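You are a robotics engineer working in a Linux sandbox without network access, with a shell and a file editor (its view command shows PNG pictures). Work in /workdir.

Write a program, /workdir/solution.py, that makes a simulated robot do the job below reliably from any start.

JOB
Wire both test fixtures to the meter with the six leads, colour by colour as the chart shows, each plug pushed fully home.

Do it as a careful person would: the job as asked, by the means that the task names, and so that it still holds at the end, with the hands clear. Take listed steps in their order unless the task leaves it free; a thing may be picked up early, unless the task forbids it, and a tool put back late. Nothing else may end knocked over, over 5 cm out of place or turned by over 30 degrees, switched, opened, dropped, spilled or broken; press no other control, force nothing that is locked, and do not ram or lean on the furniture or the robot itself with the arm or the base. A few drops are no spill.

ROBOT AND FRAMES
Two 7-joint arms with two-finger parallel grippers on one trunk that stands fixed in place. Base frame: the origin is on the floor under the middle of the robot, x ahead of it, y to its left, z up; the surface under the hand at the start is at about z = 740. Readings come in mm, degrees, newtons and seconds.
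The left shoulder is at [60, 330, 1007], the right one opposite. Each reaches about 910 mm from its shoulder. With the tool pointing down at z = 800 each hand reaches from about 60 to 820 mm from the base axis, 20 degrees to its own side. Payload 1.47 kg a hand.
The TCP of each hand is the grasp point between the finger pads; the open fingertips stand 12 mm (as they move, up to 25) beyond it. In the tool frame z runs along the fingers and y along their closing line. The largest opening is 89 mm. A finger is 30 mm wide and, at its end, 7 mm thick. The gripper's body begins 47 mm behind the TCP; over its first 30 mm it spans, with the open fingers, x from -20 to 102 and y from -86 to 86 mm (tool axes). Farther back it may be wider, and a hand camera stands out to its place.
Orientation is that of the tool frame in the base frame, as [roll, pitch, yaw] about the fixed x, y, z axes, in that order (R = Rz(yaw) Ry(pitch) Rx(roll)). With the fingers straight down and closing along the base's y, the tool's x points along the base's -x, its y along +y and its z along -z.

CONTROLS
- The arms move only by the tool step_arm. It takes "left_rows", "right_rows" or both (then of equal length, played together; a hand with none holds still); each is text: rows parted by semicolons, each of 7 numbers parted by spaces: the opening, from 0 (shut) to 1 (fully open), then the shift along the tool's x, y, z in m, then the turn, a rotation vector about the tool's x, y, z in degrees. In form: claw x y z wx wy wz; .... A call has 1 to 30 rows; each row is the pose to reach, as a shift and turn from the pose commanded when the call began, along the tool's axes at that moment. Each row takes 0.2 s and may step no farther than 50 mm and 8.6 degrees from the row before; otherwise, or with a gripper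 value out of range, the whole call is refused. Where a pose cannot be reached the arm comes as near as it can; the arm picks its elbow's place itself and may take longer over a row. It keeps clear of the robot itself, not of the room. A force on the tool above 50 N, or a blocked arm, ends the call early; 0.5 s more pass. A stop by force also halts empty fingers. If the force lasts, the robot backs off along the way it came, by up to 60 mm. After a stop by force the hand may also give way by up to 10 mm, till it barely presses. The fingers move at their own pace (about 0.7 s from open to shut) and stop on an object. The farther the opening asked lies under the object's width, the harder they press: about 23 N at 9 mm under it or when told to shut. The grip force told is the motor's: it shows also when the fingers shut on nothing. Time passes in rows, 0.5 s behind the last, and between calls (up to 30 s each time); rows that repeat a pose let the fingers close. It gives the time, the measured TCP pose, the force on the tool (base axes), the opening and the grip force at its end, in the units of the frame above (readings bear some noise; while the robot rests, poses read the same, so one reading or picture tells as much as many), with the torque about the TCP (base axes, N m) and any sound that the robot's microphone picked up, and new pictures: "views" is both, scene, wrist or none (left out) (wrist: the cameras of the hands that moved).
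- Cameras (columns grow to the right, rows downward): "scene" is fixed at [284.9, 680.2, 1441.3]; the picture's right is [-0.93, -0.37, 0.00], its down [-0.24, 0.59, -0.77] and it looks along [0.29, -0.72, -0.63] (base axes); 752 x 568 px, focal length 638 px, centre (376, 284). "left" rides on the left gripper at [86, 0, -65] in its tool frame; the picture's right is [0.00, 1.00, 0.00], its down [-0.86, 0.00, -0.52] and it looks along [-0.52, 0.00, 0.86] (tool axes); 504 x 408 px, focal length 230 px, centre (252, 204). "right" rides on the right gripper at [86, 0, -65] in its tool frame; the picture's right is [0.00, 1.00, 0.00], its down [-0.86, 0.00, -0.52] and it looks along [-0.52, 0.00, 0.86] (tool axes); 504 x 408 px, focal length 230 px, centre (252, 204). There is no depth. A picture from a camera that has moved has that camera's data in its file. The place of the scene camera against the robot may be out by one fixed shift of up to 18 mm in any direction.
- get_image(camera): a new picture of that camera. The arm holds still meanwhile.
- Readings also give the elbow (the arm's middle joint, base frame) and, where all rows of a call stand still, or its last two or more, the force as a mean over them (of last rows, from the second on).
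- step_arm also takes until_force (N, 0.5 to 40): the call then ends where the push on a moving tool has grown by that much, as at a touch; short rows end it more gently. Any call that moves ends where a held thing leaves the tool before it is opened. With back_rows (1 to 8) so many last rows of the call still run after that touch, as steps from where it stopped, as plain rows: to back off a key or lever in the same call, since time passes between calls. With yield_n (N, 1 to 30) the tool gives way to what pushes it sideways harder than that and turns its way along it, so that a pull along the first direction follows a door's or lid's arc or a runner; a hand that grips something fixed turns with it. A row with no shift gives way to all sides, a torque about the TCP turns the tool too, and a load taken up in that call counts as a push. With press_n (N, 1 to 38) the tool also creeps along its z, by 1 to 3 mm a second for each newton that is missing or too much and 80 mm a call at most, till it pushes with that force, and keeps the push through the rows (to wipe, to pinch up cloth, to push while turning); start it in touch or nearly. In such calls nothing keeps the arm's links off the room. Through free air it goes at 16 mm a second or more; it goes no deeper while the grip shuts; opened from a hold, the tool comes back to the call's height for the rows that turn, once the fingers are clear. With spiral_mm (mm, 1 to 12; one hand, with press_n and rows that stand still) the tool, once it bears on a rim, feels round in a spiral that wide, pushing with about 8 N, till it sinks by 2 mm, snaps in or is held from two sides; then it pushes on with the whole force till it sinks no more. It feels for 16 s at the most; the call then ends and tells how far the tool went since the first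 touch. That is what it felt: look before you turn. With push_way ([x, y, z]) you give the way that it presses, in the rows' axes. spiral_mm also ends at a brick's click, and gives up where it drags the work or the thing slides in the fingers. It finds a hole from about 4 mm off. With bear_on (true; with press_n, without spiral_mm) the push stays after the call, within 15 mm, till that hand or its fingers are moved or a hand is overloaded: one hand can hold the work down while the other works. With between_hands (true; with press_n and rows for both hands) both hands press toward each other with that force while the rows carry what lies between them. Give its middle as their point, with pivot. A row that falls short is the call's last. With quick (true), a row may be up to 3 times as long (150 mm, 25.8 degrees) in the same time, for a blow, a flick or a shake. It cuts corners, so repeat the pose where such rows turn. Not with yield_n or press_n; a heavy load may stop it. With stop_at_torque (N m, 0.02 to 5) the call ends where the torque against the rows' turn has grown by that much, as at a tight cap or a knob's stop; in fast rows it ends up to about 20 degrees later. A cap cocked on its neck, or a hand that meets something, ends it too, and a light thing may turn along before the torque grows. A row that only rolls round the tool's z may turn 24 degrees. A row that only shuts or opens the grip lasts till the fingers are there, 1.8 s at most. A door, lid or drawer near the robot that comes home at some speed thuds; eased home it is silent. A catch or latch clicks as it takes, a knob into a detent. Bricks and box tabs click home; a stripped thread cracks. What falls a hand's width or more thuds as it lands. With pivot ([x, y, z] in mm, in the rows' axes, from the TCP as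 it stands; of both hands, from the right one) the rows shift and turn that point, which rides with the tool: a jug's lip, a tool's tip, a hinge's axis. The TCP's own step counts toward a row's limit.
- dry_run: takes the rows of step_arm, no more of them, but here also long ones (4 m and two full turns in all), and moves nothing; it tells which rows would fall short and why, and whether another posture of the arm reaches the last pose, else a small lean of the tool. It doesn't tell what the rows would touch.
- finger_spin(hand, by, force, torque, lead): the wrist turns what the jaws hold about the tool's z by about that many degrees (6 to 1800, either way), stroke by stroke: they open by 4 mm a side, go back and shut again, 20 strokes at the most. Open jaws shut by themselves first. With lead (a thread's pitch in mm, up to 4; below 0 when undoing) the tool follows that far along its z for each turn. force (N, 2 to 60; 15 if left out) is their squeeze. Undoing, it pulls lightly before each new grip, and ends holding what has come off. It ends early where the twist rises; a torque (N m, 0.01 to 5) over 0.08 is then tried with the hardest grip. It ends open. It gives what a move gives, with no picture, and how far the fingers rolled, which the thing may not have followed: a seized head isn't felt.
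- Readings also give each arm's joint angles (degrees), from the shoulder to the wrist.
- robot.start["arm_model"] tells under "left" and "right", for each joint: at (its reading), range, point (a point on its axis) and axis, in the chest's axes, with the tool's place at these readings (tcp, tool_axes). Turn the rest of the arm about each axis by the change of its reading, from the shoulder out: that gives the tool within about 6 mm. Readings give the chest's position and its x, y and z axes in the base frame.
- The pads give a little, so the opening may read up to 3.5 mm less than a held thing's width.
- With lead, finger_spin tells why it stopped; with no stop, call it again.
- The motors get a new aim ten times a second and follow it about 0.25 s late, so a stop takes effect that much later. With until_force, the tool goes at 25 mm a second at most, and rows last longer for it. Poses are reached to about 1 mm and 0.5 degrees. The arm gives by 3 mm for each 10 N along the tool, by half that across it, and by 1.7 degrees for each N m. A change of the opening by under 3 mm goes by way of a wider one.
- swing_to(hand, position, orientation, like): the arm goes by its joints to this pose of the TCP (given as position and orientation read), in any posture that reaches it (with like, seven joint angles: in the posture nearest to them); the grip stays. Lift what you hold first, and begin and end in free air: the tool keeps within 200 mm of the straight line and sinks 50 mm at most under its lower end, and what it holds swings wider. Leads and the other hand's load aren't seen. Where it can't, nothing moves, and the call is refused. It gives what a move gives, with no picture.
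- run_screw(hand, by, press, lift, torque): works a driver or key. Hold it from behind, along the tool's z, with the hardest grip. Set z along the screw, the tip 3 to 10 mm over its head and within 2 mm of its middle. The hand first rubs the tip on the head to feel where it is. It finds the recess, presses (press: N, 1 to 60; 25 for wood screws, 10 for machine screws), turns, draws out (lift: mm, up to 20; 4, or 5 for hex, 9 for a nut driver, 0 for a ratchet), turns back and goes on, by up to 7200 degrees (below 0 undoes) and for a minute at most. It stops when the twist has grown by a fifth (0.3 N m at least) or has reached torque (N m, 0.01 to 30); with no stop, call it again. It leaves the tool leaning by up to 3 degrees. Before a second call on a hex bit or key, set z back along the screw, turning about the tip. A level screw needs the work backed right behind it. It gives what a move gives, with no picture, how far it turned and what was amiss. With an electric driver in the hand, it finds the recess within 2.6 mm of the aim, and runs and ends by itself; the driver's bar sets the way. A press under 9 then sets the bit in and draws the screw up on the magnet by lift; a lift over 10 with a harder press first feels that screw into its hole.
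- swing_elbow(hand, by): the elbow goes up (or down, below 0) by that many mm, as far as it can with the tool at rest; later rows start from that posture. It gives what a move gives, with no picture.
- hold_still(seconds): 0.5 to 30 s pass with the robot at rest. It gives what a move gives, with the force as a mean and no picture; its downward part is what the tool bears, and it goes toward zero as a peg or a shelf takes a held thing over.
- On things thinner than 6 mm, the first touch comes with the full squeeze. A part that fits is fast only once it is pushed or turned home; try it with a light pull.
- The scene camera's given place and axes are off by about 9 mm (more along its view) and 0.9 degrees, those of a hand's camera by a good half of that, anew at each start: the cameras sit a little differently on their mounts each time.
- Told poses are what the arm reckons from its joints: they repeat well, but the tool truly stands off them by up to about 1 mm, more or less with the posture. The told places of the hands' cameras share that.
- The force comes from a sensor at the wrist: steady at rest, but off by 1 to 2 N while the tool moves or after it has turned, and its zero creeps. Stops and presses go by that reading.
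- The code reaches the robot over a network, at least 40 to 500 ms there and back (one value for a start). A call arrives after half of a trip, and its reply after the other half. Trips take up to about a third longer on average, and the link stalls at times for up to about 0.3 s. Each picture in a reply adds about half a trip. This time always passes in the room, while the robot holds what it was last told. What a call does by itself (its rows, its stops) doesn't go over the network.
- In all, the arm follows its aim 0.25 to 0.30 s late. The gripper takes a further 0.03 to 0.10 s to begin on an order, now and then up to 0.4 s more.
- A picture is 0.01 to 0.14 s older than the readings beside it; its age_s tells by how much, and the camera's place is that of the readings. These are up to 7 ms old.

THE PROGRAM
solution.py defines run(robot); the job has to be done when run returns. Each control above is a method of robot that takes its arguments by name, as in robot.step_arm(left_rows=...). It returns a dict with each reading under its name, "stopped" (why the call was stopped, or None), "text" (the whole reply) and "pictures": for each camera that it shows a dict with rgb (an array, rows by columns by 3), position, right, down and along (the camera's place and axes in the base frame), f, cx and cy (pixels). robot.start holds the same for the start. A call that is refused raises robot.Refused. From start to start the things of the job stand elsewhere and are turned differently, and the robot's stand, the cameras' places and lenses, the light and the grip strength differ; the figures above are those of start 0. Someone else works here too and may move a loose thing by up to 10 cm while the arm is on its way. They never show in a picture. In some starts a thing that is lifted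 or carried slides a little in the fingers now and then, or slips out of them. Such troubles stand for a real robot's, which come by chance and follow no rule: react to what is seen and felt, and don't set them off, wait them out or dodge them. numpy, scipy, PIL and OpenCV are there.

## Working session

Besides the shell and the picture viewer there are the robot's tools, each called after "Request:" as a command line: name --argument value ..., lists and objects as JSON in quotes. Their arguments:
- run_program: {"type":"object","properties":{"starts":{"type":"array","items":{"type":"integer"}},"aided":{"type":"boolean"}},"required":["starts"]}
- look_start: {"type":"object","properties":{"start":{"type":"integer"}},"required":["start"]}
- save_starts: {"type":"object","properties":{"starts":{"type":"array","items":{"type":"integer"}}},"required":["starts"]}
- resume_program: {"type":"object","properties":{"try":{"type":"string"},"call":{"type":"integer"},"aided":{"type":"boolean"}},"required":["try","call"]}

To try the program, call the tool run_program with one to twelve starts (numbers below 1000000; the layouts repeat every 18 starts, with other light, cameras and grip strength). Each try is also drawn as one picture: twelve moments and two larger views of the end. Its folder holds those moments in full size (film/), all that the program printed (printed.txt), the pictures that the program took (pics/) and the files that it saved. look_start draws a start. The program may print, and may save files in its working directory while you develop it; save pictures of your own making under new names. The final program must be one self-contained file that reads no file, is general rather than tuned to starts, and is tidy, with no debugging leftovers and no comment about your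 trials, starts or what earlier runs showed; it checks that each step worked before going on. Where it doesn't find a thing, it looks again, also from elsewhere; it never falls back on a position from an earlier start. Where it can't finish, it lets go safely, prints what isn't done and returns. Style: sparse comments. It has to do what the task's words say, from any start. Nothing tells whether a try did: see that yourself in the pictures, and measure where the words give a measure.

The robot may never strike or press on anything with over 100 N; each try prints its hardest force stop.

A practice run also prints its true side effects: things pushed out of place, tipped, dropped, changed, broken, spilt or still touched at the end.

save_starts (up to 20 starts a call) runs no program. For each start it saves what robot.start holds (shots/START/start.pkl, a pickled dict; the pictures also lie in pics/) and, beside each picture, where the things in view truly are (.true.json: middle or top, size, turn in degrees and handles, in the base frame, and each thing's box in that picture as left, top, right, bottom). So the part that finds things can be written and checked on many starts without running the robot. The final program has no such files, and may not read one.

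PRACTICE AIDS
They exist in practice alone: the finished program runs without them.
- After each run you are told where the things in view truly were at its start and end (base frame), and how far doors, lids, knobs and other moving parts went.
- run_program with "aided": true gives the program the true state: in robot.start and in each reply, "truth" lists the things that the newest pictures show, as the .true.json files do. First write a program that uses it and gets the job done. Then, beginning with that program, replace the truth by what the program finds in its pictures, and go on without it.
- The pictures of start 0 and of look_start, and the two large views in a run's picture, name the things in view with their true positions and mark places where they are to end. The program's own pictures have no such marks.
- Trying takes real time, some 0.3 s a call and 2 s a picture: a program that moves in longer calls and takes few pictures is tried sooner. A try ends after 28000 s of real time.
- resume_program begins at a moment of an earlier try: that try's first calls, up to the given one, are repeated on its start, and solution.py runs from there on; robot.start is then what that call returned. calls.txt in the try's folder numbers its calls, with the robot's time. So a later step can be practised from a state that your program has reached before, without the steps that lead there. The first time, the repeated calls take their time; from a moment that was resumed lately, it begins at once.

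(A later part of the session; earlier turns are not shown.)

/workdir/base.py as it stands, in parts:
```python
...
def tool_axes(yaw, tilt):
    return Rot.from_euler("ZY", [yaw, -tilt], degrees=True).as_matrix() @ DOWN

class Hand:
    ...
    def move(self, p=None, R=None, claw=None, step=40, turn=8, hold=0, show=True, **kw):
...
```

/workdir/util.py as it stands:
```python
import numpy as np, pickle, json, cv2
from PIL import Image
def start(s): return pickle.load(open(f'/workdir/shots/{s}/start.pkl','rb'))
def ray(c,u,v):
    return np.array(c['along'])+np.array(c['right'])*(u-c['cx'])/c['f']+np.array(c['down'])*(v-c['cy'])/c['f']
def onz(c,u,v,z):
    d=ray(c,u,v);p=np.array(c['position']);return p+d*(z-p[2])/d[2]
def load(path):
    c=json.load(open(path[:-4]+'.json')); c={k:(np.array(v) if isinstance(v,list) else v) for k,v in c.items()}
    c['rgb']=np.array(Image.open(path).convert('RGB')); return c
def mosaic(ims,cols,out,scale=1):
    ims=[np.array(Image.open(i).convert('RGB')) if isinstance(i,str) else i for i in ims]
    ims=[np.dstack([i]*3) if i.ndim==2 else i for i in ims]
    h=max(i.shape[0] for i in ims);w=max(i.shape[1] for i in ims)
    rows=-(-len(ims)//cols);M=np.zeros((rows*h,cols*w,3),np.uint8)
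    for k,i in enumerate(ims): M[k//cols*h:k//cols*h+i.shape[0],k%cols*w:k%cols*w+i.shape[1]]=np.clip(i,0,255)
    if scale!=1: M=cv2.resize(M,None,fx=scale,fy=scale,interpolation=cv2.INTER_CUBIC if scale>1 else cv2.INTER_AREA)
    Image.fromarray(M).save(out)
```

Request:
resume_program --try "003_start9" --call 13 --aided true

```text
start 9: the program ran to its end; ended at 56 s after 35 calls; force stops 0; side effects: yellow test lead b b is still touched; picture: runs/004_start9/film.png
truly, at the start (base frame, mm): red test lead middle [373.0, 336.0, 743.0]; red plug middle [512.0, 331.0, 746.0], turned -102.0 degrees; red plug middle [490.0, 272.0, 746.0], turned -105.0 degrees; black test lead middle [417.0, 0.0, 743.0]; black plug middle [550.0, 29.0, 746.0], turned -91.0 degrees; black plug middle [549.0, -35.0, 746.0], turned -91.0 degrees; yellow test lead middle [391.0, 237.0, 743.0]; yellow plug middle [520.0, 196.0, 746.0], turned -118.0 degrees; yellow plug middle [488.0, 140.0, 746.0], turned -124.0 degrees; yellow test lead middle [414.0, -83.0, 743.0]; yellow plug middle [550.0, -75.0, 746.0], turned -100.0 degrees; yellow plug middle [539.0, -138.0, 746.0], turned -100.0 degrees; black test lead middle [335.0, -294.0, 743.0]; black plug middle [467.0, -319.0, 746.0], turned -112.0 degrees; black plug middle [450.0, -363.0, 746.0], turned -104.0 degrees; red test lead middle [430.0, -295.0, 743.0]
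truly, at the end (base frame, mm): red test lead middle [373.0, 336.0, 743.0]; red plug middle [512.0, 331.0, 746.0], turned -102.0 degrees; red plug middle [490.0, 272.0, 746.0], turned -105.0 degrees; black test lead middle [417.0, 0.0, 743.0]; black plug middle [550.0, 29.0, 746.0], turned -91.0 degrees; black plug middle [549.0, -35.0, 746.0], turned -91.0 degrees; yellow test lead middle [391.0, 237.0, 743.0]; yellow plug middle [520.0, 196.0, 746.0], turned -118.0 degrees; yellow plug middle [488.0, 140.0, 746.0], turned -124.0 degrees; yellow test lead middle [440.0, -122.0, 751.0]; yellow plug middle [551.0, -75.0, 747.0], turned -99.0 degrees; yellow plug middle [586.0, -144.0, 781.0], turned -91.0 degrees; black test lead middle [335.0, -294.0, 743.0]; black plug middle [467.0, -319.0, 746.0], turned -112.0 degrees; black plug middle [450.0, -363.0, 746.0], turned -104.0 degrees; red test lead middle [430.0, -295.0, 743.0]
30.0, 1079.8]', 'left_orientation: [-180.0, 0.0, 180.0]', 'left_ft_force: [0.2, -0.1, 0.0]', 'left_moment: [0.02, 0.02, 0.0]', 'left_width: 88.8', 'left_grip_force: 0.0', 'left_joint angles: [30.2, -40.1, -20.2, 130.4, -12.9, 88.0, -165.1]', 'left_elbow: [-62.0, 422.1, 1263.0]', 'chest position: [-0.0, -0.0, 1007.0]', 'chest axes: [[1.0, 0.0, 0.0], [0.0, 1.0, 0.0], [0.0, 0.0, 1.0]]']
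1 at 1.27 0.36 -0.10 F [ 0.3  0.1 -0.1] [-0.02, 0.03, -0.01] 12.9  [([590.0, -144.0, 781.0], -91.0, 91)] ['left_position: [349.6, 330.0, 1079.9]', 'left_orientation: [-180.0, 0.0, 180.0]', 'left_ft_force: [0.1, -0.3, 0.0]', 'left_moment: [0.04, 0.01, 0.0]', 'left_width: 88.8', 'left_grip_force: 0.0', 'left_joint angles: [30.2, -40.1, -20.2, 130.4, -12.9, 88.0, -165.1]', 'left_elbow: [-62.0, 422.1, 1263.0]', 'chest position: [-0.0, -0.0, 1007.0]', 'chest axes: [[1.0, 0.0, 0.0], [0.0, 1.0, 0.0], [0.0, 0.0, 1.0]]']
-1 at -0.82 0.20 -0.20 F [ 0.2  0.1 -0.3] [-0.02, 0.03, 0.0] 12.9  [([588.0, -144.0, 781.0], -91.0, 91)] ['left_position: [349.6, 330.0, 1079.9]', 'left_orientation: [-180.0, 0.0, 180.0]', 'left_ft_force: [0.1, -0.5, 0.1]', 'left_moment: [0.07, 0.01, 0.0]', 'left_width: 88.8', 'left_grip_force: 0.0', 'left_joint angles: [30.2, -40.1, -20.2, 130.4, -12.9, 88.0, -165.1]', 'left_elbow: [-62.0, 422.1, 1263.0]', 'chest position: [-0.0, -0.0, 1007.0]', 'chest axes: [[1.0, 0.0, 0.0], [0.0, 1.0, 0.0], [0.0, 0.0, 1.0]]']
-3 at -2.53 0.24 -0.60 F [ 0.3  0.1 -0.4] [-0.02, 0.02, -0.01] 12.9  [([586.0, -144.0, 781.0], -91.0, 91)] ['left_position: [349.6, 330.0, 1079.8]', 'left_orientation: [-180.0, 0.0, 180.0]', 'left_ft_force: [0.3, -0.2, 0.0]', 'left_moment: [0.03, 0.05, 0.0]', 'left_width: 88.8', 'left_grip_force: 0.1', 'left_joint angles: [30.2, -40.1, -20.2, 130.4, -12.9, 88.0, -165.1]', 'left_elbow: [-62.0, 422.1, 1263.0]', 'chest position: [-0.0, -0.0, 1007.0]', 'chest axes: [[1.0, 0.0, 0.0], [0.0, 1.0, 0.0], [0.0, 0.0, 1.0]]']
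pic at -2.53 0.24 -0.60 F [ 0.2 -0.1  0. ] [0.01, 0.03, 0.0] 12.9  [([586.0, -144.0, 781.0], -91.0, 91)] ['left_position: [349.6, 330.0, 1079.8]', 'left_orientation: [-180.0, 0.0, 180.0]', 'left_ft_force: [0.3, -0.3, 0.2]', 'left_mean force: [0.2, -0.36, 0.11]', 'left_moment: [0.05, 0.05, 0.0]', 'left_width: 88.8', 'left_grip_force: 0.0', 'left_joint angles: [30.2, -40.1, -20.2, 130.4, -12.9, 88.0, -165.1]', 'left_elbow: [-62.0, 422.1, 1263.0]', 'chest position: [-0.0, -0.0, 1007.0]', 'chest axes: [[1.0, 0.0, 0.0], [0.0, 1.0, 0.0], [0.0, 0.0, 1.0]]']
```

```bash
cd /workdir; sed "s/\['left_position.*1.0\]\]'//" runs/004_start9/printed.txt;  python3 -c "
from util import *
import glob
f=sorted(glob.glob('runs/004_start9/pics/*right.png'));print(f)
mosaic([np.array(Image.open(i).convert('RGB'))[180:360,165:345] for i in f[-3:]],3,'tmp/a.png',2.6)"
```

```text
pre at -6.62 0.10 -0.50 F [0.3 0.1 0.1] [-0.01, 0.05, -0.01] 12.9  [([582.0, -144.0, 781.0], -92.0, 90)] ]
-3 at -3.44 0.71 -0.30 F [ 0.2 -0.1 -0.4] [0.02, 0.02, 0.0] 12.9  [([585.0, -144.0, 781.0], -92.0, 90)] ]
-2 at -2.62 -0.06 -0.30 F [ 0.4  0.2 -0.3] [-0.03, 0.04, -0.01] 12.9  [([586.0, -144.0, 781.0], -92.0, 90)] ]
-1 at -1.32 0.18 -0.30 F [ 0.   0.2 -0.5] [-0.03, -0.02, -0.02] 12.9  [([587.0, -144.0, 781.0], -92.0, 90)] ]
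0 at -0.03 0.32 -0.40 F [ 0.4  0.1 -0.6] [-0.01, 0.04, -0.01] 12.9  [([589.0, -144.0, 781.0], -92.0, 90)] ]
1 at -0.03 0.32 -0.30 F [ 0.2  0.1 -0.8] [-0.02, 0.0, -0.02] 12.9  [([589.0, -144.0, 781.0], -92.0, 90)] ]
2 at 1.27 0.36 -0.50 F [ 0.3  0.2 -0.5] [-0.02, 0.04, -0.01] 12.9  [([590.0, -144.0, 781.0], -92.0, 90)] ]
3 at 2.86 0.72 0.20 F [-0.1  0.  -0.2] [0.01, -0.02, 0.0] 12.9  [([592.0, -144.0, 782.0], -92.0, 90)] ]
4 at 3.36 0.63 0.50 F [-0.4  1.6 -0.2] [0.0, 0.01, 0.03] 12.9  [([592.0, -144.0, 782.0], -92.0, 90)] ]
6 at 5.46 0.90 -0.30 F [-1.4  1.5  0.2] [0.06, 0.05, 0.05] 12.9  [([594.0, -144.0, 782.0], -91.0, 91)] ]
8 at 6.76 0.75 -0.20 F [-2.6  1.3  0.4] [0.03, 0.09, 0.04] 12.9  [([596.0, -144.0, 782.0], -91.0, 91)] ]
10 at 8.66 0.71 -0.10 F [-2.   1.6  0.1] [0.01, 0.07, 0.04] 12.9  [([597.0, -144.0, 782.0], -91.0, 91)] ]
12 at 11.07 0.69 -0.40 F [-1.9  1.5  0.3] [0.03, 0.07, 0.04] 12.9  [([600.0, -144.0, 782.0], -91.0, 91)] ]
13 at 11.46 0.80 -0.40 F [-3.   0.4  0.8] [0.04, 0.05, 0.04] 12.9  [([600.0, -144.0, 782.0], -91.0, 91)] ]
14 at 11.56 0.81 -0.30 F [-5.   0.6  1.6] [0.02, 0.14, 0.03] 12.9  [([600.0, -144.0, 782.0], -91.0, 91)] ]
15 at 11.46 0.80 -0.40 F [-8.7 -0.9  2.7] [0.0, 0.17, -0.02] 12.9  [([600.0, -144.0, 782.0], -91.0, 91)] ]
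16 at 11.47 0.70 -0.40 F [-8.2 -0.3  2.3] [-0.03, 0.18, -0.03] 12.9  [([600.0, -144.0, 782.0], -91.0, 91)] ]
17 at 11.56 0.81 -0.40 F [-11.5  -1.6   3.9] [0.01, 0.21, -0.04] 12.9  [([600.0, -144.0, 782.0], -91.0, 91)] ]
18 at 11.56 0.81 -0.40 F [-13.  -1.   4.] [-0.03, 0.22, -0.04] 12.9  [([600.0, -144.0, 782.0], -91.0, 91)] ]
19 at 11.66 0.81 -0.20 F [-16.5  -2.1   5.2] [-0.02, 0.24, -0.07] 12.9  [([600.0, -144.0, 782.0], -91.0, 91)] ]
20 at 11.76 0.81 -0.20 F [-19.8  -3.1   6.3] [-0.05, 0.29, -0.09] 12.9  [([600.0, -144.0, 782.0], -91.0, 91)] ]
pic at 11.76 0.81 -0.20 F [-19.8  -3.2   6.5] [-0.04, 0.29, -0.09] 12.9  [([600.0, -144.0, 782.0], -91.0, 91)] ]
19 at 11.76 0.81 -0.20 F [-16.5  -1.7   5.2] [-0.07, 0.26, -0.07] 12.9  [([600.0, -144.0, 782.0], -91.0, 91)] ]
17 at 11.66 0.81 -0.30 F [-13.   -0.7   4. ] [-0.07, 0.24, -0.05] 12.9  [([600.0, -144.0, 782.0], -91.0, 91)] ]
15 at 11.56 0.81 -0.40 F [-8.5  0.   2.6] [-0.06, 0.14, -0.03] 12.9  [([600.0, -144.0, 782.0], -91.0, 91)] ]
13 at 11.47 0.70 -0.50 F [-5.   0.8  1.7] [-0.03, 0.11, -0.01] 12.9  [([600.0, -144.0, 781.0], -91.0, 91)] ]
11 at 11.37 0.70 -0.60 F [-0.4  1.3  0. ] [-0.04, 0.04, 0.01] 12.9  [([600.0, -144.0, 781.0], -91.0, 92)] ]
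9 at 9.77 0.45 -0.20 F [ 2.6  2.  -1.2] [0.0, 0.01, 0.04] 12.9  [([599.0, -144.0, 781.0], -91.0, 91)] ]
7 at 8.18 0.19 -0.10 F [ 2.7  1.6 -1.2] [0.05, -0.01, 0.05] 12.9  [([597.0, -144.0, 781.0], -91.0, 91)] ]
5 at 4.68 0.18 0.10 F [-0.3  1.1  0. ] [-0.03, 0.06, 0.01] 12.9  [([594.0, -144.0, 782.0], -91.0, 91)] ]
3 at 3.48 0.14 0.10 F [ 0.1  0.8 -0.3] [-0.01, -0.02, 0.01] 12.9  [([592.0, -144.0, 782.0], -91.0, 91)] ]
1 at 1.27 0.36 -0.10 F [ 0.3  0.1 -0.1] [-0.02, 0.03, -0.01] 12.9  [([590.0, -144.0, 781.0], -91.0, 91)] ]
-1 at -0.82 0.20 -0.20 F [ 0.2  0.1 -0.3] [-0.02, 0.03, 0.0] 12.9  [([588.0, -144.0, 781.0], -91.0, 91)] ]
-3 at -2.53 0.24 -0.60 F [ 0.3  0.1 -0.4] [-0.02, 0.02, -0.01] 12.9  [([586.0, -144.0, 781.0], -91.0, 91)] ]
pic at -2.53 0.24 -0.60 F [ 0.2 -0.1  0. ] [0.01, 0.03, 0.0] 12.9  [([586.0, -144.0, 781.0], -91.0, 91)] ]
['runs/004_start9/pics/017_right.png', 'runs/004_start9/pics/018_right.png', 'runs/004_start9/pics/043_right.png', 'runs/004_start9/pics/058_right.png']
```

View /workdir/tmp/a.png

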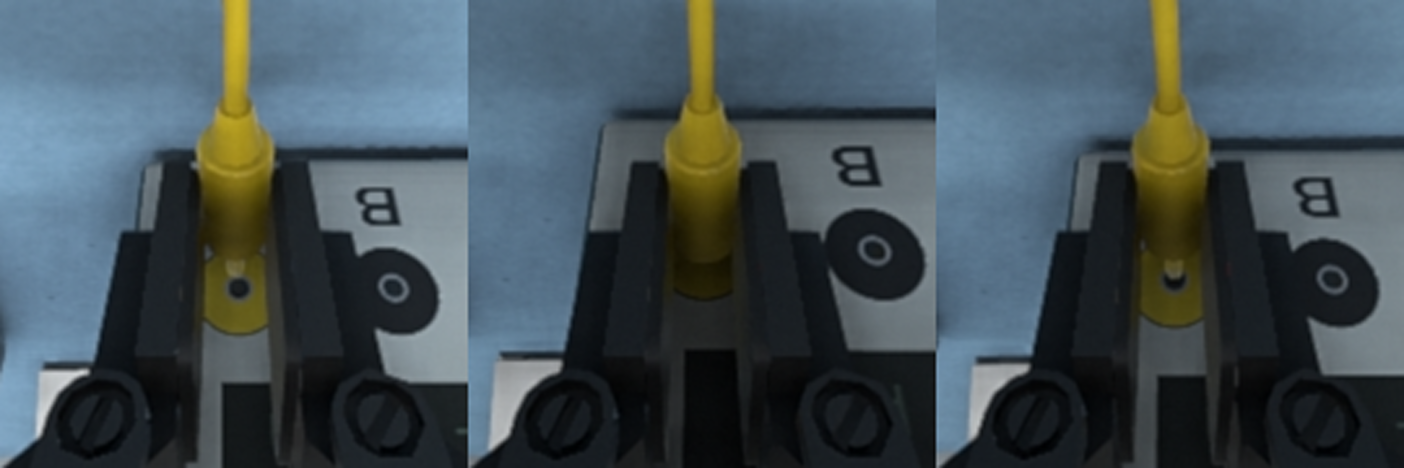

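```bash
cd /workdir; cat base.py > solution.py; cat >> solution.py <<'E'

def run(robot):
    log=open('log.txt','w')
    H = Hand(robot, "right")
    z=np.array([0,0,1.])
    a = np.radians(-10); u = np.array([np.cos(a), np.sin(a), 0])
    g = np.array([539, -138, 746.]) - 12 * u
    H.move(g+30*z, tool_axes(-10,8), claw=.25, hold=1, views='wrist', show=False)
    H.move(g, until_force=4, step=3)
    zt=H.p[2]
    H.move(H.cp+[0,0,1.], hold=1, views='wrist', show=False)
    H.move(claw=0, views='wrist')
    dz=H.p[2]-746.25
    H.move(H.cp+35*z, hold=1, views='wrist', show=False)
    a = np.radians(-1.9); u = np.array([np.cos(a), np.sin(a), 0]); t = np.array([-u[1],u[0],0])
    S = np.array([616.4,-144.8,781.5])
    T = S - 39.5*u + dz*z
    def rep(tag, r):
        q = H.p - T
        tr=[(k['centre'],k['yaw'],k['tilt']) for k in r.get('truth') or [] if k['name']=='yellow plug' and k['centre'][1]<-120]
        print(tag, 'at %.2f %.2f %.2f'%(q@u,q@t,q@z), 'F', H.force, r['right_moment'], H.width, (r['stopped'] or '')[:16], tr, [l for l in r['text'].split('\n') if not l.startswith(('right','clock','stopped','left','chest'))], file=log)
    rep('pre', H.move(T - 6*u, tool_axes(-1.9, 8), hold=2, views='wrist', show=False))
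    for d in [0,4,8,12,14,15,16,17,18,19,20,22]:
        r = H.move(T + d*u, hold=1, show=False)
        rep(d, r)
        if np.linalg.norm(H.force) > 14: break
    rep('pic', H.move(hold=1, views='wrist', show=False))
    for k in range(2,22,2):
        r = H.move(T + (d-k)*u, hold=1, show=False)
        rep(d-k, r)
    rep('pic', H.move(T-5*u, hold=1, views='wrist', show=False))
    for oy,oz in [(1.2,0),(-1.2,0),(0,1.2),(0,-1.2),(2,0),(-2,0),(0,2),(0,-2),(3,0),(-3,0),(0,3),(0,-3)]:
        P=T+oy*t+oz*z
        rep(('pre',oy,oz), H.move(P-4*u, tool_axes(-1.9, 8), hold=1, show=False))
        rep('   in', H.move(P+22*u, until_force=8, step=3, show=False))
        H.move(P-4*u, step=8, show=False)
    rep('pic', H.move(T-5*u, hold=1, views='wrist', show=False))
    log.close()
E
```

```text
(no output)
```

Request:
resume_program --try "003_start9" --call 9 --aided true

```text
start 9: the program ran to its end; ended at 99 s after 67 calls; force stops 0; side effects: yellow test lead b b is still touched; picture: runs/005_start9/film.png
truly, at the start (base frame, mm): red test lead middle [373.0, 336.0, 743.0]; red plug middle [512.0, 331.0, 746.0], turned -102.0 degrees; red plug middle [490.0, 272.0, 746.0], turned -105.0 degrees; black test lead middle [417.0, 0.0, 743.0]; black plug middle [550.0, 29.0, 746.0], turned -91.0 degrees; black plug middle [549.0, -35.0, 746.0], turned -91.0 degrees; yellow test lead middle [391.0, 237.0, 743.0]; yellow plug middle [520.0, 196.0, 746.0], turned -118.0 degrees; yellow plug middle [488.0, 140.0, 746.0], turned -124.0 degrees; yellow test lead middle [414.0, -83.0, 743.0]; yellow plug middle [550.0, -75.0, 746.0], turned -100.0 degrees; yellow plug middle [539.0, -138.0, 746.0], turned -100.0 degrees; black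 test lead middle [335.0, -294.0, 743.0]; black plug middle [467.0, -319.0, 746.0], turned -112.0 degrees; black plug middle [450.0, -363.0, 746.0], turned -104.0 degrees; red test lead middle [430.0, -295.0, 743.0]
truly, at the end (base frame, mm): red test lead middle [373.0, 336.0, 743.0]; red plug middle [512.0, 331.0, 746.0], turned -102.0 degrees; red plug middle [490.0, 272.0, 746.0], turned -105.0 degrees; black test lead middle [417.0, 0.0, 743.0]; black plug middle [550.0, 29.0, 746.0], turned -91.0 degrees; black plug middle [549.0, -35.0, 746.0], turned -91.0 degrees; yellow test lead middle [391.0, 237.0, 743.0]; yellow plug middle [520.0, 196.0, 746.0], turned -118.0 degrees; yellow plug middle [488.0, 140.0, 746.0], turned -124.0 degrees; yellow test lead middle [441.0, -134.0, 753.0]; yellow plug middle [552.0, -73.0, 747.0], turned -88.0 degrees; yellow plug middle [584.0, -143.0, 782.0], turned -91.0 degrees; black test lead middle [335.0, -294.0, 743.0]; black plug middle [467.0, -319.0, 746.0], turned -112.0 degrees; black plug middle [450.0, -363.0, 746.0], turned -104.0 degrees; red test lead middle [430.0, -295.0, 743.0]
right cmd [ 527.2 -135.9  746. ] err [ 0.22  1.02 20.6 ] [-0.03 -0.2   0.  ] F [ 0.1 -0.2  0.2] w 21.6 0.0 stop stopped in row 5 (right hand): the force on the tool changed by as much as was asked; the commanded pose now lies on the row's line, as far along as the tool got clk 16.8 real 1.3 [138.7, -56.1, -108.4, 120.6, -75.7, 57.9, -98.1]
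right cmd [ 527.4 -134.9  767.6] err [ 0.1 -0.2 -0.2] [-0.02 -0.1  -0.  ] F [-0.2 -0.2  0. ] w 12.9 28.7 stop None clk 18.9 real 2.4 [138.5, -56.0, -108.3, 120.6, -75.6, 57.9, -98.2]
```

```bash
cd /workdir; ls runs/005_start9; cat runs/005_start9/log.txt
```

```text
calls.txt
film
film.png
log.txt
pics
printed.txt
solution.py
pre at -6.30 -0.72 -0.65 F [ 0.  -0.2 -0.6] [0.03, 0.01, 0.0] 12.9  [([582.0, -144.0, 781.0], -92.0, 90)] []
0 at -0.29 -0.82 -0.65 F [ 0.  -0.1 -0.4] [0.01, 0.01, 0.0] 12.9  [([589.0, -144.0, 781.0], -92.0, 90)] []
4 at 4.29 -0.27 0.15 F [-1.1  1.2  0.6] [0.04, -0.04, 0.06] 12.9  [([593.0, -143.0, 782.0], -92.0, 90)] []
8 at 6.98 0.02 -0.05 F [-3.8  0.5  2.1] [0.03, -0.08, 0.03] 12.9  [([596.0, -143.0, 782.0], -92.0, 90)] []
12 at 10.49 -0.06 0.05 F [-2.1  1.1  0.5] [0.07, 0.0, 0.06] 12.9  [([599.0, -144.0, 782.0], -92.0, 90)] []
14 at 12.39 -0.10 0.15 F [-5.   0.2  1.3] [0.0, -0.03, 0.01] 12.9  [([601.0, -144.0, 782.0], -92.0, 90)] []
15 at 12.79 -0.09 -0.05 F [-5.7 -0.1  1.7] [0.02, 0.04, 0.01] 12.9  [([602.0, -144.0, 782.0], -92.0, 91)] []
16 at 13.28 0.03 -0.05 F [-6.6  0.5  1.6] [0.03, 0.02, 0.03] 12.9  [([602.0, -144.0, 782.0], -92.0, 91)] []
17 at 13.79 -0.15 0.05 F [-7.7 -0.2  2.3] [-0.04, 0.05, -0.02] 12.9  [([603.0, -144.0, 782.0], -92.0, 91)] []
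18 at 14.48 0.07 0.05 F [-9.2 -0.1  2.5] [0.0, 0.05, -0.01] 12.9  [([603.0, -144.0, 782.0], -92.0, 91)] []
19 at 14.68 0.08 0.05 F [-9.7 -0.2  2.8] [0.0, 0.07, -0.01] 12.9  [([603.0, -144.0, 782.0], -92.0, 91)] []
20 at 17.18 0.16 -0.05 F [-7.   0.6  1.9] [0.02, 0.1, 0.02] 12.9  [([606.0, -144.0, 782.0], -92.0, 91)] ['heard: snap']
22 at 18.68 0.21 0.15 F [-7.8  0.4  2.2] [0.05, 0.11, 0.03] 12.9  [([607.0, -144.0, 782.0], -92.0, 91)] []
pic at 18.68 0.21 0.15 F [-7.7  0.5  2. ] [0.05, 0.1, 0.04] 12.9  [([607.0, -144.0, 782.0], -92.0, 91)] []
20 at 18.68 0.21 0.05 F [-3.   1.9  0.5] [0.08, 0.1, 0.07] 12.9  [([607.0, -144.0, 782.0], -92.0, 91)] []
18 at 18.58 0.11 -0.05 F [ 1.3  2.7 -0.9] [0.07, 0.04, 0.09] 12.9  [([607.0, -144.0, 782.0], -92.0, 91)] []
16 at 18.49 0.10 -0.05 F [ 4.6  3.5 -2. ] [0.09, 0.01, 0.13] 12.9  [([607.0, -144.0, 782.0], -92.0, 91)] []
14 at 17.60 -0.23 -0.25 F [ 7.   3.4 -2.5] [0.13, -0.06, 0.15] 12.9  [([606.0, -144.0, 782.0], -92.0, 91)] []
12 at 14.69 -0.22 -0.15 F [ 6.9  3.6 -2.5] [0.13, -0.05, 0.17] 12.9  [([604.0, -144.0, 782.0], -92.0, 91)] []
10 at 11.09 -0.24 0.05 F [ 1.4  1.8 -0.2] [0.08, -0.08, 0.09] 12.9  [([600.0, -144.0, 782.0], -92.0, 91)] []
8 at 9.49 -0.30 0.05 F [ 2.4  2.5 -0.7] [0.06, -0.01, 0.11] 12.9  [([598.0, -144.0, 782.0], -92.0, 91)] []
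6 at 7.58 -0.06 0.25 F [ 2.5  2.2 -0.8] [0.14, 0.0, 0.12] 12.9  [([597.0, -144.0, 782.0], -92.0, 91)] []
4 at 4.10 -0.47 -0.05 F [ 0.3  2.  -0.1] [0.07, 0.0, 0.08] 12.9  [([593.0, -144.0, 782.0], -92.0, 91)] ['heard: pop']
2 at 2.20 -0.54 -0.05 F [-0.5  0.6  0. ] [0.04, -0.02, 0.04] 12.9  [([591.0, -144.0, 782.0], -92.0, 91)] []
pic at -4.78 -1.27 -0.15 F [-0.1  0.  -0.2] [0.0, -0.02, 0.0] 12.9  [([584.0, -144.0, 781.0], -92.0, 91)] []
('pre', 1.2, 0) at -3.73 0.07 -0.25 F [-0.3 -0.1 -0.2] [0.02, -0.05, 0.0] 12.9  [([585.0, -143.0, 781.0], -92.0, 91)] []
   in at 15.18 0.19 0.05 F [ 3.4  0.5 -1.7] [-0.01, 0.06, 0.0] 12.9 stopped in row 9 [([604.0, -144.0, 782.0], -92.0, 91)] []
('pre', -1.2, 0) at -5.09 -1.18 0.05 F [ 0.   0.5 -0.2] [-0.08, 0.0, -0.02] 12.9  [([583.0, -144.0, 781.0], -92.0, 91)] []
   in at 14.49 -0.23 0.35 F [ 1.5  0.5 -0.5] [0.06, 0.04, 0.02] 12.9 stopped in row 9 [([603.0, -144.0, 782.0], -91.0, 90)] []
('pre', 0, 1.2) at -5.50 -0.89 0.55 F [ 0.3 -0.6 -0.1] [0.08, 0.04, 0.01] 12.9  [([584.0, -144.0, 782.0], -92.0, 91)] []
   in at 14.69 -0.12 0.45 F [ 0.3  0.9 -1. ] [-0.04, -0.04, 0.0] 12.9 stopped in row 9 [([603.0, -144.0, 782.0], -92.0, 90)] []
('pre', 0, -1.2) at -4.39 -0.96 -0.85 F [-0.3  0.4 -0.3] [-0.06, -0.04, 0.0] 12.9  [([584.0, -144.0, 781.0], -92.0, 91)] []
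   in at 13.99 -0.15 -0.15 F [ 1.9  0.4 -0.5] [0.03, 0.02, 0.02] 12.9 stopped in row 9 [([603.0, -144.0, 781.0], -92.0, 91)] []
('pre', 2, 0) at -4.87 1.23 -0.35 F [ 0.  -0.2 -0.1] [0.03, 0.01, 0.0] 12.9  [([584.0, -142.0, 781.0], -92.0, 91)] []
   in at 2.25 0.77 -0.85 F [-0.8 -0.1  0.6] [-0.07, -0.07, -0.02] 12.9 stopped in row 5 [([591.0, -143.0, 781.0], -92.0, 91)] []
('pre', -2, 0) at -4.28 -1.25 0.45 F [-0.3  0.3 -0.3] [-0.05, -0.05, 0.0] 12.9  [([585.0, -144.0, 782.0], -92.0, 92)] []
   in at 14.19 -0.24 -0.45 F [ 2.1  1.2 -1.2] [0.04, 0.07, 0.05] 12.9 stopped in row 9 [([603.0, -144.0, 781.0], -92.0, 92)] []
('pre', 0, 2) at -5.21 -0.38 3.35 F [ 0.5  0.  -0.4] [0.0, 0.07, 0.0] 12.9  [([583.0, -144.0, 785.0], -92.0, 91)] []
   in at 14.69 -0.12 0.35 F [ 2.8  2.5 -3.5] [0.02, 0.02, 0.08] 12.9 stopped in row 9 [([603.0, -144.0, 782.0], -92.0, 91)] []
('pre', 0, -2) at -4.79 -0.97 0.35 F [-0.4  0.   0.4] [-0.01, -0.05, 0.01] 12.9  [([584.0, -144.0, 782.0], -92.0, 90)] []
   in at 14.40 -0.33 0.95 F [ 1.   0.6 -0.6] [0.02, -0.03, 0.01] 12.9 stopped in row 9 [([603.0, -144.0, 782.0], -91.0, 89)] []
('pre', 3, 0) at -4.81 2.63 -0.85 F [ 0.3 -0.2 -0.2] [0.03, 0.03, -0.01] 12.9  [([584.0, -141.0, 781.0], -92.0, 90)] []
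   in at 0.67 3.21 -1.35 F [-1.5  0.  -0.5] [-0.01, -0.04, 0.0] 12.9 stopped in row 5 [([590.0, -140.0, 780.0], -92.0, 90)] []
('pre', -3, 0) at -4.11 -3.35 0.65 F [-0.3  0.3 -0.4] [-0.06, -0.05, -0.01] 12.9  [([585.0, -147.0, 782.0], -92.0, 89)] []
   in at 0.68 -3.19 0.25 F [-1.  -0.3  0.1] [0.01, 0.04, 0.01] 12.9 stopped in row 5 [([589.0, -147.0, 782.0], -92.0, 89)] []
('pre', 0, 3) at -4.02 -0.14 3.65 F [-0.1 -0.1 -0.1] [0.01, -0.01, 0.0] 12.9  [([585.0, -143.0, 785.0], -91.0, 89)] []
   in at 15.69 -0.19 1.25 F [ 4.   1.9 -4.5] [0.08, 0.03, 0.06] 12.9 stopped in row 9 [([604.0, -144.0, 782.0], -91.0, 89)] []
('pre', 0, -3) at -5.91 -0.41 -1.15 F [-0.3  0.   0. ] [0.01, -0.04, 0.01] 12.9  [([583.0, -143.0, 779.0], -90.0, 85)] []
   in at -0.63 0.37 -1.75 F [-1.1 -0.1 -0.4] [0.01, 0.08, 0.0] 12.9 stopped in row 5 [([588.0, -143.0, 779.0], -90.0, 85)] []
pic at -4.81 -0.37 1.25 F [ 0.2  0.1 -0.4] [-0.02, 0.03, 0.0] 12.9  [([584.0, -143.0, 782.0], -91.0, 85)] []
```

```bash
cd /workdir
cat base.py > solution.py; cat >> solution.py <<'E'

def run(robot):
    R = Hand(robot, "right"); L = Hand(robot, "left")
    T=[t for t in robot.start['truth'] if 'lead' in t['name']]
    yc=np.mean([t['centre'][1] for t in T]); xf=max(t['centre'][0] for t in robot.start['truth'] if 'plug' in t['name'] and abs(t['centre'][1]-yc)<150)+65
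    k=dict(views='wrist',hold=1,show=False)
    R.move([380,-250,950], tool_axes(5,30), **k)
    L.move([380,150,950], tool_axes(-5,30), **k)
    for H,s in [(L,1),(R,-1)]:
        H.move([xf-130,yc+s*200,850], tool_axes(0,25), **k)
        H.move([xf-70,yc+s*200,960], tool_axes(0,-15), **k)
        H.move([330,s*300,1050], tool_axes(0,0), show=False)
E
```

```text
(no output)
```

Request:
run_program --starts '[0,2,5,7,11,13,14,17]' --aided true

```text
start 0: the program ran to its end; ended at 19 s after 8 calls; force stops 0; side effects: none; picture: runs/006_start0/film.png
truly, at the start (base frame, mm): red test lead middle [607.0, 300.0, 743.0]; red plug middle [713.0, 386.0, 746.0], turned -64.0 degrees; red plug middle [740.0, 328.0, 746.0], turned -64.0 degrees; black test lead middle [513.0, -25.0, 743.0]; black plug middle [637.0, 31.0, 746.0], turned -79.0 degrees; black plug middle [649.0, -32.0, 746.0], turned -79.0 degrees; yellow test lead middle [521.0, 108.0, 743.0]; yellow plug middle [619.0, 203.0, 746.0], turned -59.0 degrees; yellow plug middle [652.0, 148.0, 746.0], turned -59.0 degrees; yellow test lead middle [520.0, -122.0, 743.0]; yellow plug middle [653.0, -95.0, 746.0], turned -92.0 degrees; yellow plug middle [651.0, -159.0, 746.0], turned -92.0 degrees; black test lead middle [513.0, -353.0, 743.0]; black plug middle [648.0, -333.0, 746.0], turned -95.0 degrees; black plug middle [642.0, -396.0, 746.0], turned -95.0 degrees; red test lead middle [530.0, -240.0, 743.0]
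truly, at the end (base frame, mm): red test lead middle [607.0, 300.0, 743.0]; red plug middle [713.0, 386.0, 746.0], turned -64.0 degrees; red plug middle [740.0, 328.0, 746.0], turned -64.0 degrees; black test lead middle [513.0, -25.0, 743.0]; black plug middle [637.0, 31.0, 746.0], turned -79.0 degrees; black plug middle [649.0, -32.0, 746.0], turned -79.0 degrees; yellow test lead middle [521.0, 108.0, 743.0]; yellow plug middle [619.0, 203.0, 746.0], turned -59.0 degrees; yellow plug middle [652.0, 148.0, 746.0], turned -59.0 degrees; yellow test lead middle [520.0, -122.0, 743.0]; yellow plug middle [653.0, -95.0, 746.0], turned -92.0 degrees; yellow plug middle [651.0, -159.0, 746.0], turned -92.0 degrees; black test lead middle [513.0, -353.0, 743.0]; black plug middle [648.0, -333.0, 746.0], turned -95.0 degrees; black plug middle [642.0, -396.0, 746.0], turned -95.0 degrees; red test lead middle [530.0, -240.0, 743.0]

start 2: the program ran to its end; ended at 14 s after 8 calls; force stops 0; side effects: none; picture: runs/006_start2/film.png
truly, at the start (base frame, mm): red test lead middle [324.0, 230.0, 743.0]; red plug middle [453.0, 270.0, 746.0], turned -86.0 degrees; red plug middle [459.0, 206.0, 746.0], turned -87.0 degrees; black test lead middle [346.0, 2.0, 743.0]; black plug middle [446.0, 94.0, 746.0], turned -61.0 degrees; black plug middle [477.0, 38.0, 746.0], turned -61.0 degrees; yellow test lead middle [395.0, 222.0, 743.0]; yellow plug middle [532.0, 259.0, 746.0], turned -88.0 degrees; yellow plug middle [523.0, 195.0, 746.0], turned -83.0 degrees; yellow test lead middle [363.0, -83.0, 743.0]; yellow plug middle [494.0, -36.0, 746.0], turned -82.0 degrees; yellow plug middle [494.0, -98.0, 746.0], turned -91.0 degrees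; black test lead middle [297.0, -337.0, 743.0]; black plug middle [418.0, -275.0, 746.0], turned -76.0 degrees; black plug middle [433.0, -337.0, 746.0], turned -76.0 degrees; red test lead middle [346.0, -133.0, 744.0]
truly, at the end (base frame, mm): red test lead middle [324.0, 230.0, 743.0]; red plug middle [453.0, 270.0, 746.0], turned -86.0 degrees; red plug middle [459.0, 206.0, 746.0], turned -87.0 degrees; black test lead middle [346.0, 2.0, 743.0]; black plug middle [446.0, 94.0, 746.0], turned -61.0 degrees; black plug middle [477.0, 38.0, 746.0], turned -61.0 degrees; yellow test lead middle [395.0, 222.0, 743.0]; yellow plug middle [532.0, 259.0, 746.0], turned -88.0 degrees; yellow plug middle [523.0, 195.0, 746.0], turned -83.0 degrees; yellow test lead middle [363.0, -83.0, 743.0]; yellow plug middle [494.0, -36.0, 746.0], turned -82.0 degrees; yellow plug middle [494.0, -98.0, 746.0], turned -91.0 degrees; black test lead middle [297.0, -337.0, 743.0]; black plug middle [418.0, -275.0, 746.0], turned -76.0 degrees; black plug middle [433.0, -337.0, 746.0], turned -76.0 degrees; red test lead middle [346.0, -133.0, 744.0]

start 5: the program ran to its end; ended at 21 s after 8 calls; force stops 0; side effects: none; picture: runs/006_start5/film.png
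truly, at the start (base frame, mm): red test lead middle [425.0, 166.0, 742.0]; red plug middle [561.0, 175.0, 746.0], turned -100.0 degrees; red plug middle [550.0, 112.0, 746.0], turned -100.0 degrees; black test lead middle [474.0, -89.0, 743.0]; black plug middle [588.0, -13.0, 746.0], turned -70.0 degrees; black plug middle [610.0, -74.0, 746.0], turned -70.0 degrees; yellow test lead middle [530.0, 148.0, 744.0]; yellow plug middle [662.0, 161.0, 746.0], turned -96.0 degrees; yellow plug middle [655.0, 97.0, 746.0], turned -96.0 degrees; yellow test lead middle [533.0, -108.0, 745.0]; yellow plug middle [670.0, -139.0, 746.0], turned -129.0 degrees; yellow plug middle [630.0, -189.0, 746.0], turned -129.0 degrees; black test lead middle [412.0, -390.0, 742.0]; black plug middle [541.0, -348.0, 746.0], turned -80.0 degrees; black plug middle [547.0, -411.0, 746.0], turned -85.0 degrees; red test lead middle [504.0, -350.0, 743.0]
truly, at the end (base frame, mm): red test lead middle [425.0, 166.0, 742.0]; red plug middle [561.0, 175.0, 746.0], turned -100.0 degrees; red plug middle [550.0, 112.0, 746.0], turned -100.0 degrees; black test lead middle [474.0, -89.0, 743.0]; black plug middle [588.0, -13.0, 746.0], turned -70.0 degrees; black plug middle [610.0, -74.0, 746.0], turned -70.0 degrees; yellow test lead middle [530.0, 148.0, 744.0]; yellow plug middle [662.0, 161.0, 746.0], turned -96.0 degrees; yellow plug middle [655.0, 97.0, 746.0], turned -96.0 degrees; yellow test lead middle [533.0, -108.0, 745.0]; yellow plug middle [670.0, -139.0, 746.0], turned -129.0 degrees; yellow plug middle [630.0, -189.0, 746.0], turned -129.0 degrees; black test lead middle [412.0, -390.0, 742.0]; black plug middle [541.0, -348.0, 746.0], turned -80.0 degrees; black plug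 middle [547.0, -411.0, 746.0], turned -85.0 degrees; red test lead middle [504.0, -350.0, 743.0]

start 7: the program ran to its end; ended at 15 s after 8 calls; force stops 0; side effects: none; picture: runs/006_start7/film.png
truly, at the start (base frame, mm): red test lead middle [276.0, 243.0, 742.0]; red plug middle [411.0, 261.0, 746.0], turned -96.0 degrees; red plug middle [404.0, 197.0, 746.0], turned -96.0 degrees; black test lead middle [350.0, 3.0, 743.0]; black plug middle [484.0, 25.0, 746.0], turned -94.0 degrees; black plug middle [479.0, -38.0, 746.0], turned -94.0 degrees; yellow test lead middle [348.0, 134.0, 743.0]; yellow plug middle [477.0, 178.0, 746.0], turned -85.0 degrees; yellow plug middle [483.0, 114.0, 746.0], turned -85.0 degrees; yellow test lead middle [336.0, -148.0, 743.0]; yellow plug middle [471.0, -134.0, 746.0], turned -97.0 degrees; yellow plug middle [463.0, -198.0, 746.0], turned -97.0 degrees; black test lead middle [271.0, -318.0, 743.0]; black plug middle [406.0, -346.0, 746.0], turned -117.0 degrees; black plug middle [376.0, -403.0, 746.0], turned -117.0 degrees; red test lead middle [362.0, -291.0, 743.0]
truly, at the end (base frame, mm): red test lead middle [276.0, 243.0, 742.0]; red plug middle [411.0, 261.0, 746.0], turned -96.0 degrees; red plug middle [404.0, 197.0, 746.0], turned -96.0 degrees; black test lead middle [350.0, 3.0, 743.0]; black plug middle [484.0, 25.0, 746.0], turned -94.0 degrees; black plug middle [479.0, -38.0, 746.0], turned -94.0 degrees; yellow test lead middle [348.0, 134.0, 743.0]; yellow plug middle [477.0, 178.0, 746.0], turned -85.0 degrees; yellow plug middle [483.0, 114.0, 746.0], turned -85.0 degrees; yellow test lead middle [336.0, -148.0, 743.0]; yellow plug middle [471.0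, -134.0, 746.0], turned -97.0 degrees; yellow plug middle [463.0, -198.0, 746.0], turned -97.0 degrees; black test lead middle [271.0, -318.0, 743.0]; black plug middle [406.0, -346.0, 746.0], turned -117.0 degrees; black plug middle [376.0, -403.0, 746.0], turned -117.0 degrees; red test lead middle [362.0, -291.0, 743.0]

start 11: the program ran to its end; ended at 22 s after 8 calls; force stops 0; side effects: none; picture: runs/006_start11/film.png
truly, at the start (base frame, mm): red test lead middle [510.0, 110.0, 743.0]; red plug middle [623.0, 186.0, 746.0], turned -69.0 degrees; red plug middle [645.0, 126.0, 746.0], turned -69.0 degrees; black test lead middle [510.0, -178.0, 744.0]; black plug middle [616.0, -91.0, 746.0], turned -67.0 degrees; black plug middle [642.0, -149.0, 746.0], turned -67.0 degrees; yellow test lead middle [463.0, 35.0, 743.0]; yellow plug middle [595.0, 28.0, 746.0], turned -104.0 degrees; yellow plug middle [586.0, -32.0, 746.0], turned -107.0 degrees; yellow test lead middle [511.0, -209.0, 744.0]; yellow plug middle [646.0, -224.0, 746.0], turned -110.0 degrees; yellow plug middle [625.0, -284.0, 746.0], turned -106.0 degrees; black test lead middle [439.0, -518.0, 743.0]; black plug middle [569.0, -477.0, 746.0], turned -86.0 degrees; black plug middle [573.0, -541.0, 746.0], turned -86.0 degrees; red test lead middle [521.0, -329.0, 743.0]
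truly, at the end (base frame, mm): red test lead middle [510.0, 110.0, 743.0]; red plug middle [623.0, 186.0, 746.0], turned -69.0 degrees; red plug middle [645.0, 126.0, 746.0], turned -69.0 degrees; black test lead middle [510.0, -178.0, 744.0]; black plug middle [616.0, -91.0, 746.0], turned -67.0 degrees; black plug middle [642.0, -149.0, 746.0], turned -67.0 degrees; yellow test lead middle [463.0, 35.0, 743.0]; yellow plug middle [595.0, 28.0, 746.0], turned -104.0 degrees; yellow plug middle [586.0, -32.0, 746.0], turned -107.0 degrees; yellow test lead middle [511.0, -209.0, 744.0]; yellow plug middle [646.0, -224.0, 746.0], turned -110.0 degrees; yellow plug middle [625.0, -284.0, 746.0], turned -106.0 degrees; black test lead middle [439.0, -518.0, 743.0]; black plug middle [569.0, -477.0, 746.0], turned -86.0 degrees; black plug middle [573.0, -541.0, 746.0], turned -86.0 degrees; red test lead middle [521.0, -329.0, 743.0]

start 13: the program ran to its end; ended at 18 s after 8 calls; force stops 0; side effects: none; picture: runs/006_start13/film.png
truly, at the start (base frame, mm): red test lead middle [390.0, 250.0, 743.0]; red plug middle [504.0, 329.0, 746.0], turned -72.0 degrees; red plug middle [523.0, 268.0, 746.0], turned -71.0 degrees; black test lead middle [435.0, 92.0, 743.0]; black plug middle [572.0, 95.0, 746.0], turned -102.0 degrees; black plug middle [558.0, 33.0, 746.0], turned -102.0 degrees; yellow test lead middle [445.0, 228.0, 743.0]; yellow plug middle [582.0, 225.0, 746.0], turned -105.0 degrees; yellow plug middle [563.0, 164.0, 746.0], turned -103.0 degrees; yellow test lead middle [423.0, -43.0, 744.0]; yellow plug middle [543.0, -6.0, 746.0], turned 111.0 degrees; yellow plug middle [551.0, -85.0, 746.0], turned 68.0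 degrees; black test lead middle [471.0, -269.0, 743.0]; black plug middle [605.0, -296.0, 746.0], turned -115.0 degrees; black plug middle [578.0, -354.0, 746.0], turned -115.0 degrees; red test lead middle [425.0, -180.0, 743.0]
truly, at the end (base frame, mm): red test lead middle [390.0, 250.0, 743.0]; red plug middle [504.0, 329.0, 746.0], turned -72.0 degrees; red plug middle [523.0, 268.0, 746.0], turned -71.0 degrees; black test lead middle [435.0, 92.0, 743.0]; black plug middle [572.0, 95.0, 746.0], turned -102.0 degrees; black plug middle [558.0, 33.0, 746.0], turned -102.0 degrees; yellow test lead middle [445.0, 228.0, 743.0]; yellow plug middle [582.0, 225.0, 746.0], turned -105.0 degrees; yellow plug middle [563.0, 164.0, 746.0], turned -103.0 degrees; yellow test lead middle [423.0, -43.0, 744.0]; yellow plug middle [543.0, -6.0, 746.0], turned 111.0 degrees; yellow plug middle [551.0, -85.0, 746.0], turned 68.0 degrees; black test lead middle [471.0, -269.0, 743.0]; black plug middle [605.0, -296.0, 746.0], turned -115.0 degrees; black plug middle [578.0, -354.0, 746.0], turned -115.0 degrees; red test lead middle [425.0, -180.0, 743.0]

start 14: the program ran to its end; ended at 17 s after 8 calls; force stops 0; side effects: none; picture: runs/006_start14/film.png
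truly, at the start (base frame, mm): red test lead middle [467.0, 272.0, 744.0]; red plug middle [572.0, 359.0, 746.0], turned -64.0 degrees; red plug middle [599.0, 302.0, 746.0], turned -64.0 degrees; black test lead middle [472.0, 61.0, 743.0]; black plug middle [606.0, 87.0, 746.0], turned -92.0 degrees; black plug middle [601.0, 23.0, 746.0], turned -96.0 degrees; yellow test lead middle [533.0, 267.0, 743.0]; yellow plug middle [663.0, 223.0, 746.0], turned -125.0 degrees; yellow plug middle [626.0, 169.0, 746.0], turned -117.0 degrees; yellow test lead middle [490.0, -29.0, 743.0]; yellow plug middle [620.0, -29.0, 746.0], turned -106.0 degrees; yellow plug middle [616.0, -91.0, 746.0], turned -111.0 degrees; black test lead middle [388.0, -188.0, 739.0]; black plug middle [524.0, -178.0, 746.0], turned -99.0 degrees; black plug middle [513.0, -241.0, 746.0], turned -100.0 degrees; red test lead middle [512.0, -236.0, 743.0]
truly, at the end (base frame, mm): red test lead middle [467.0, 272.0, 744.0]; red plug middle [572.0, 359.0, 746.0], turned -64.0 degrees; red plug middle [599.0, 302.0, 746.0], turned -64.0 degrees; black test lead middle [472.0, 61.0, 743.0]; black plug middle [606.0, 87.0, 746.0], turned -92.0 degrees; black plug middle [601.0, 23.0, 746.0], turned -96.0 degrees; yellow test lead middle [533.0, 267.0, 743.0]; yellow plug middle [663.0, 223.0, 746.0], turned -125.0 degrees; yellow plug middle [626.0, 169.0, 746.0], turned -117.0 degrees; yellow test lead middle [490.0, -29.0, 743.0]; yellow plug middle [620.0, -29.0, 746.0], turned -106.0 degrees; yellow plug middle [616.0, -91.0, 746.0], turned -111.0 degrees; black test lead middle [388.0, -188.0, 739.0]; black plug middle [524.0, -178.0, 746.0], turned -99.0 degrees; black plug middle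 [513.0, -241.0, 746.0], turned -100.0 degrees; red test lead middle [512.0, -236.0, 743.0]

start 17: the program ran to its end; ended at 18 s after 8 calls; force stops 0; side effects: none; picture: runs/006_start17/film.png
truly, at the start (base frame, mm): red test lead middle [401.0, 141.0, 743.0]; red plug middle [534.0, 169.0, 746.0], turned -92.0 degrees; red plug middle [532.0, 105.0, 746.0], turned -92.0 degrees; black test lead middle [476.0, -118.0, 745.0]; black plug middle [577.0, -31.0, 746.0], turned -60.0 degrees; black plug middle [609.0, -87.0, 746.0], turned -60.0 degrees; yellow test lead middle [371.0, -48.0, 742.0]; yellow plug middle [503.0, -14.0, 746.0], turned -89.0 degrees; yellow plug middle [504.0, -78.0, 746.0], turned -89.0 degrees; yellow test lead middle [463.0, -166.0, 743.0]; yellow plug middle [599.0, -169.0, 746.0], turned -105.0 degrees; yellow plug middle [583.0, -231.0, 746.0], turned -105.0 degrees; black test lead middle [489.0, -405.0, 743.0]; black plug middle [625.0, -409.0, 746.0], turned -102.0 degrees; black plug middle [608.0, -471.0, 746.0], turned -106.0 degrees; red test lead middle [498.0, -342.0, 744.0]
truly, at the end (base frame, mm): red test lead middle [401.0, 141.0, 743.0]; red plug middle [534.0, 169.0, 746.0], turned -92.0 degrees; red plug middle [532.0, 105.0, 746.0], turned -92.0 degrees; black test lead middle [476.0, -118.0, 745.0]; black plug middle [577.0, -31.0, 746.0], turned -60.0 degrees; black plug middle [609.0, -87.0, 746.0], turned -60.0 degrees; yellow test lead middle [371.0, -48.0, 742.0]; yellow plug middle [503.0, -14.0, 746.0], turned -89.0 degrees; yellow plug middle [504.0, -78.0, 746.0], turned -89.0 degrees; yellow test lead middle [463.0, -166.0, 743.0]; yellow plug middle [599.0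, -169.0, 746.0], turned -105.0 degrees; yellow plug middle [583.0, -231.0, 746.0], turned -105.0 degrees; black test lead middle [489.0, -405.0, 743.0]; black plug middle [625.0, -409.0, 746.0], turned -102.0 degrees; black plug middle [608.0, -471.0, 746.0], turned -106.0 degrees; red test lead middle [498.0, -342.0, 744.0]
```

```bash
cd /workdir; ls runs; ls runs/006*/pics
```

```text
002_start9
003_start9
004_start9
005_start9
006_start0
006_start11
006_start13
006_start14
006_start17
006_start2
006_start5
006_start7
runs/006_start0/pics:
000_left.json
000_left.png
000_right.json
000_right.png
000_scene.json
000_scene.png
001_right.json
001_right.png
002_left.json
002_left.png
003_left.json
003_left.png
005_left.json
005_left.png
008_right.json
008_right.png
009_right.json
009_right.png

runs/006_start11/pics:
000_left.json
000_left.png
000_right.json
000_right.png
000_scene.json
000_scene.png
001_right.json
001_right.png
002_left.json
002_left.png
003_left.json
003_left.png
005_left.json
005_left.png
008_right.json
008_right.png
009_right.json
009_right.png

runs/006_start13/pics:
000_left.json
000_left.png
000_right.json
000_right.png
000_scene.json
000_scene.png
001_right.json
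001_right.png
002_left.json
002_left.png
003_left.json
003_left.png
005_left.json
005_left.png
008_right.json
008_right.png
009_right.json
009_right.png

runs/006_start14/pics:
000_left.json
000_left.png
000_right.json
000_right.png
000_scene.json
000_scene.png
001_right.json
001_right.png
002_left.json
002_left.png
003_left.json
003_left.png
005_left.json
005_left.png
007_right.json
007_right.png
009_right.json
009_right.png

runs/006_start17/pics:
000_left.json
000_left.png
000_right.json
000_right.png
000_scene.json
000_scene.png
001_right.json
001_right.png
002_left.json
002_left.png
003_left.json
003_left.png
005_left.json
005_left.png
007_right.json
007_right.png
009_right.json
009_right.png

runs/006_start2/pics:
000_left.json
000_left.png
000_right.json
000_right.png
000_scene.json
000_scene.png
001_right.json
001_right.png
002_left.json
002_left.png
003_left.json
003_left.png
005_left.json
005_left.png
007_right.json
007_right.png
009_right.json
009_right.png

runs/006_start5/pics:
000_left.json
000_left.png
000_right.json
000_right.png
000_scene.json
000_scene.png
001_right.json
001_right.png
002_left.json
002_left.png
003_left.json
003_left.png
005_left.json
005_left.png
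008_right.json
008_right.png
009_right.json
009_right.png

runs/006_start7/pics:
000_left.json
000_left.png
000_right.json
000_right.png
000_scene.json
000_scene.png
001_right.json
001_right.png
002_left.json
002_left.png
003_left.json
003_left.png
005_left.json
005_left.png
007_right.json
007_right.png
009_right.json
009_right.png
```

```bash
cd /workdir; python3 -c "
from util import *
import glob
L=[]
for s in [5,11,14]:
    f=sorted(glob.glob(f'runs/006_start{s}/pics/00[1-9]*.png'));L+=[f[0],f[2],f[5]]
mosaic(L,3,'tmp/a.png')"
```

```text
(no output)
```

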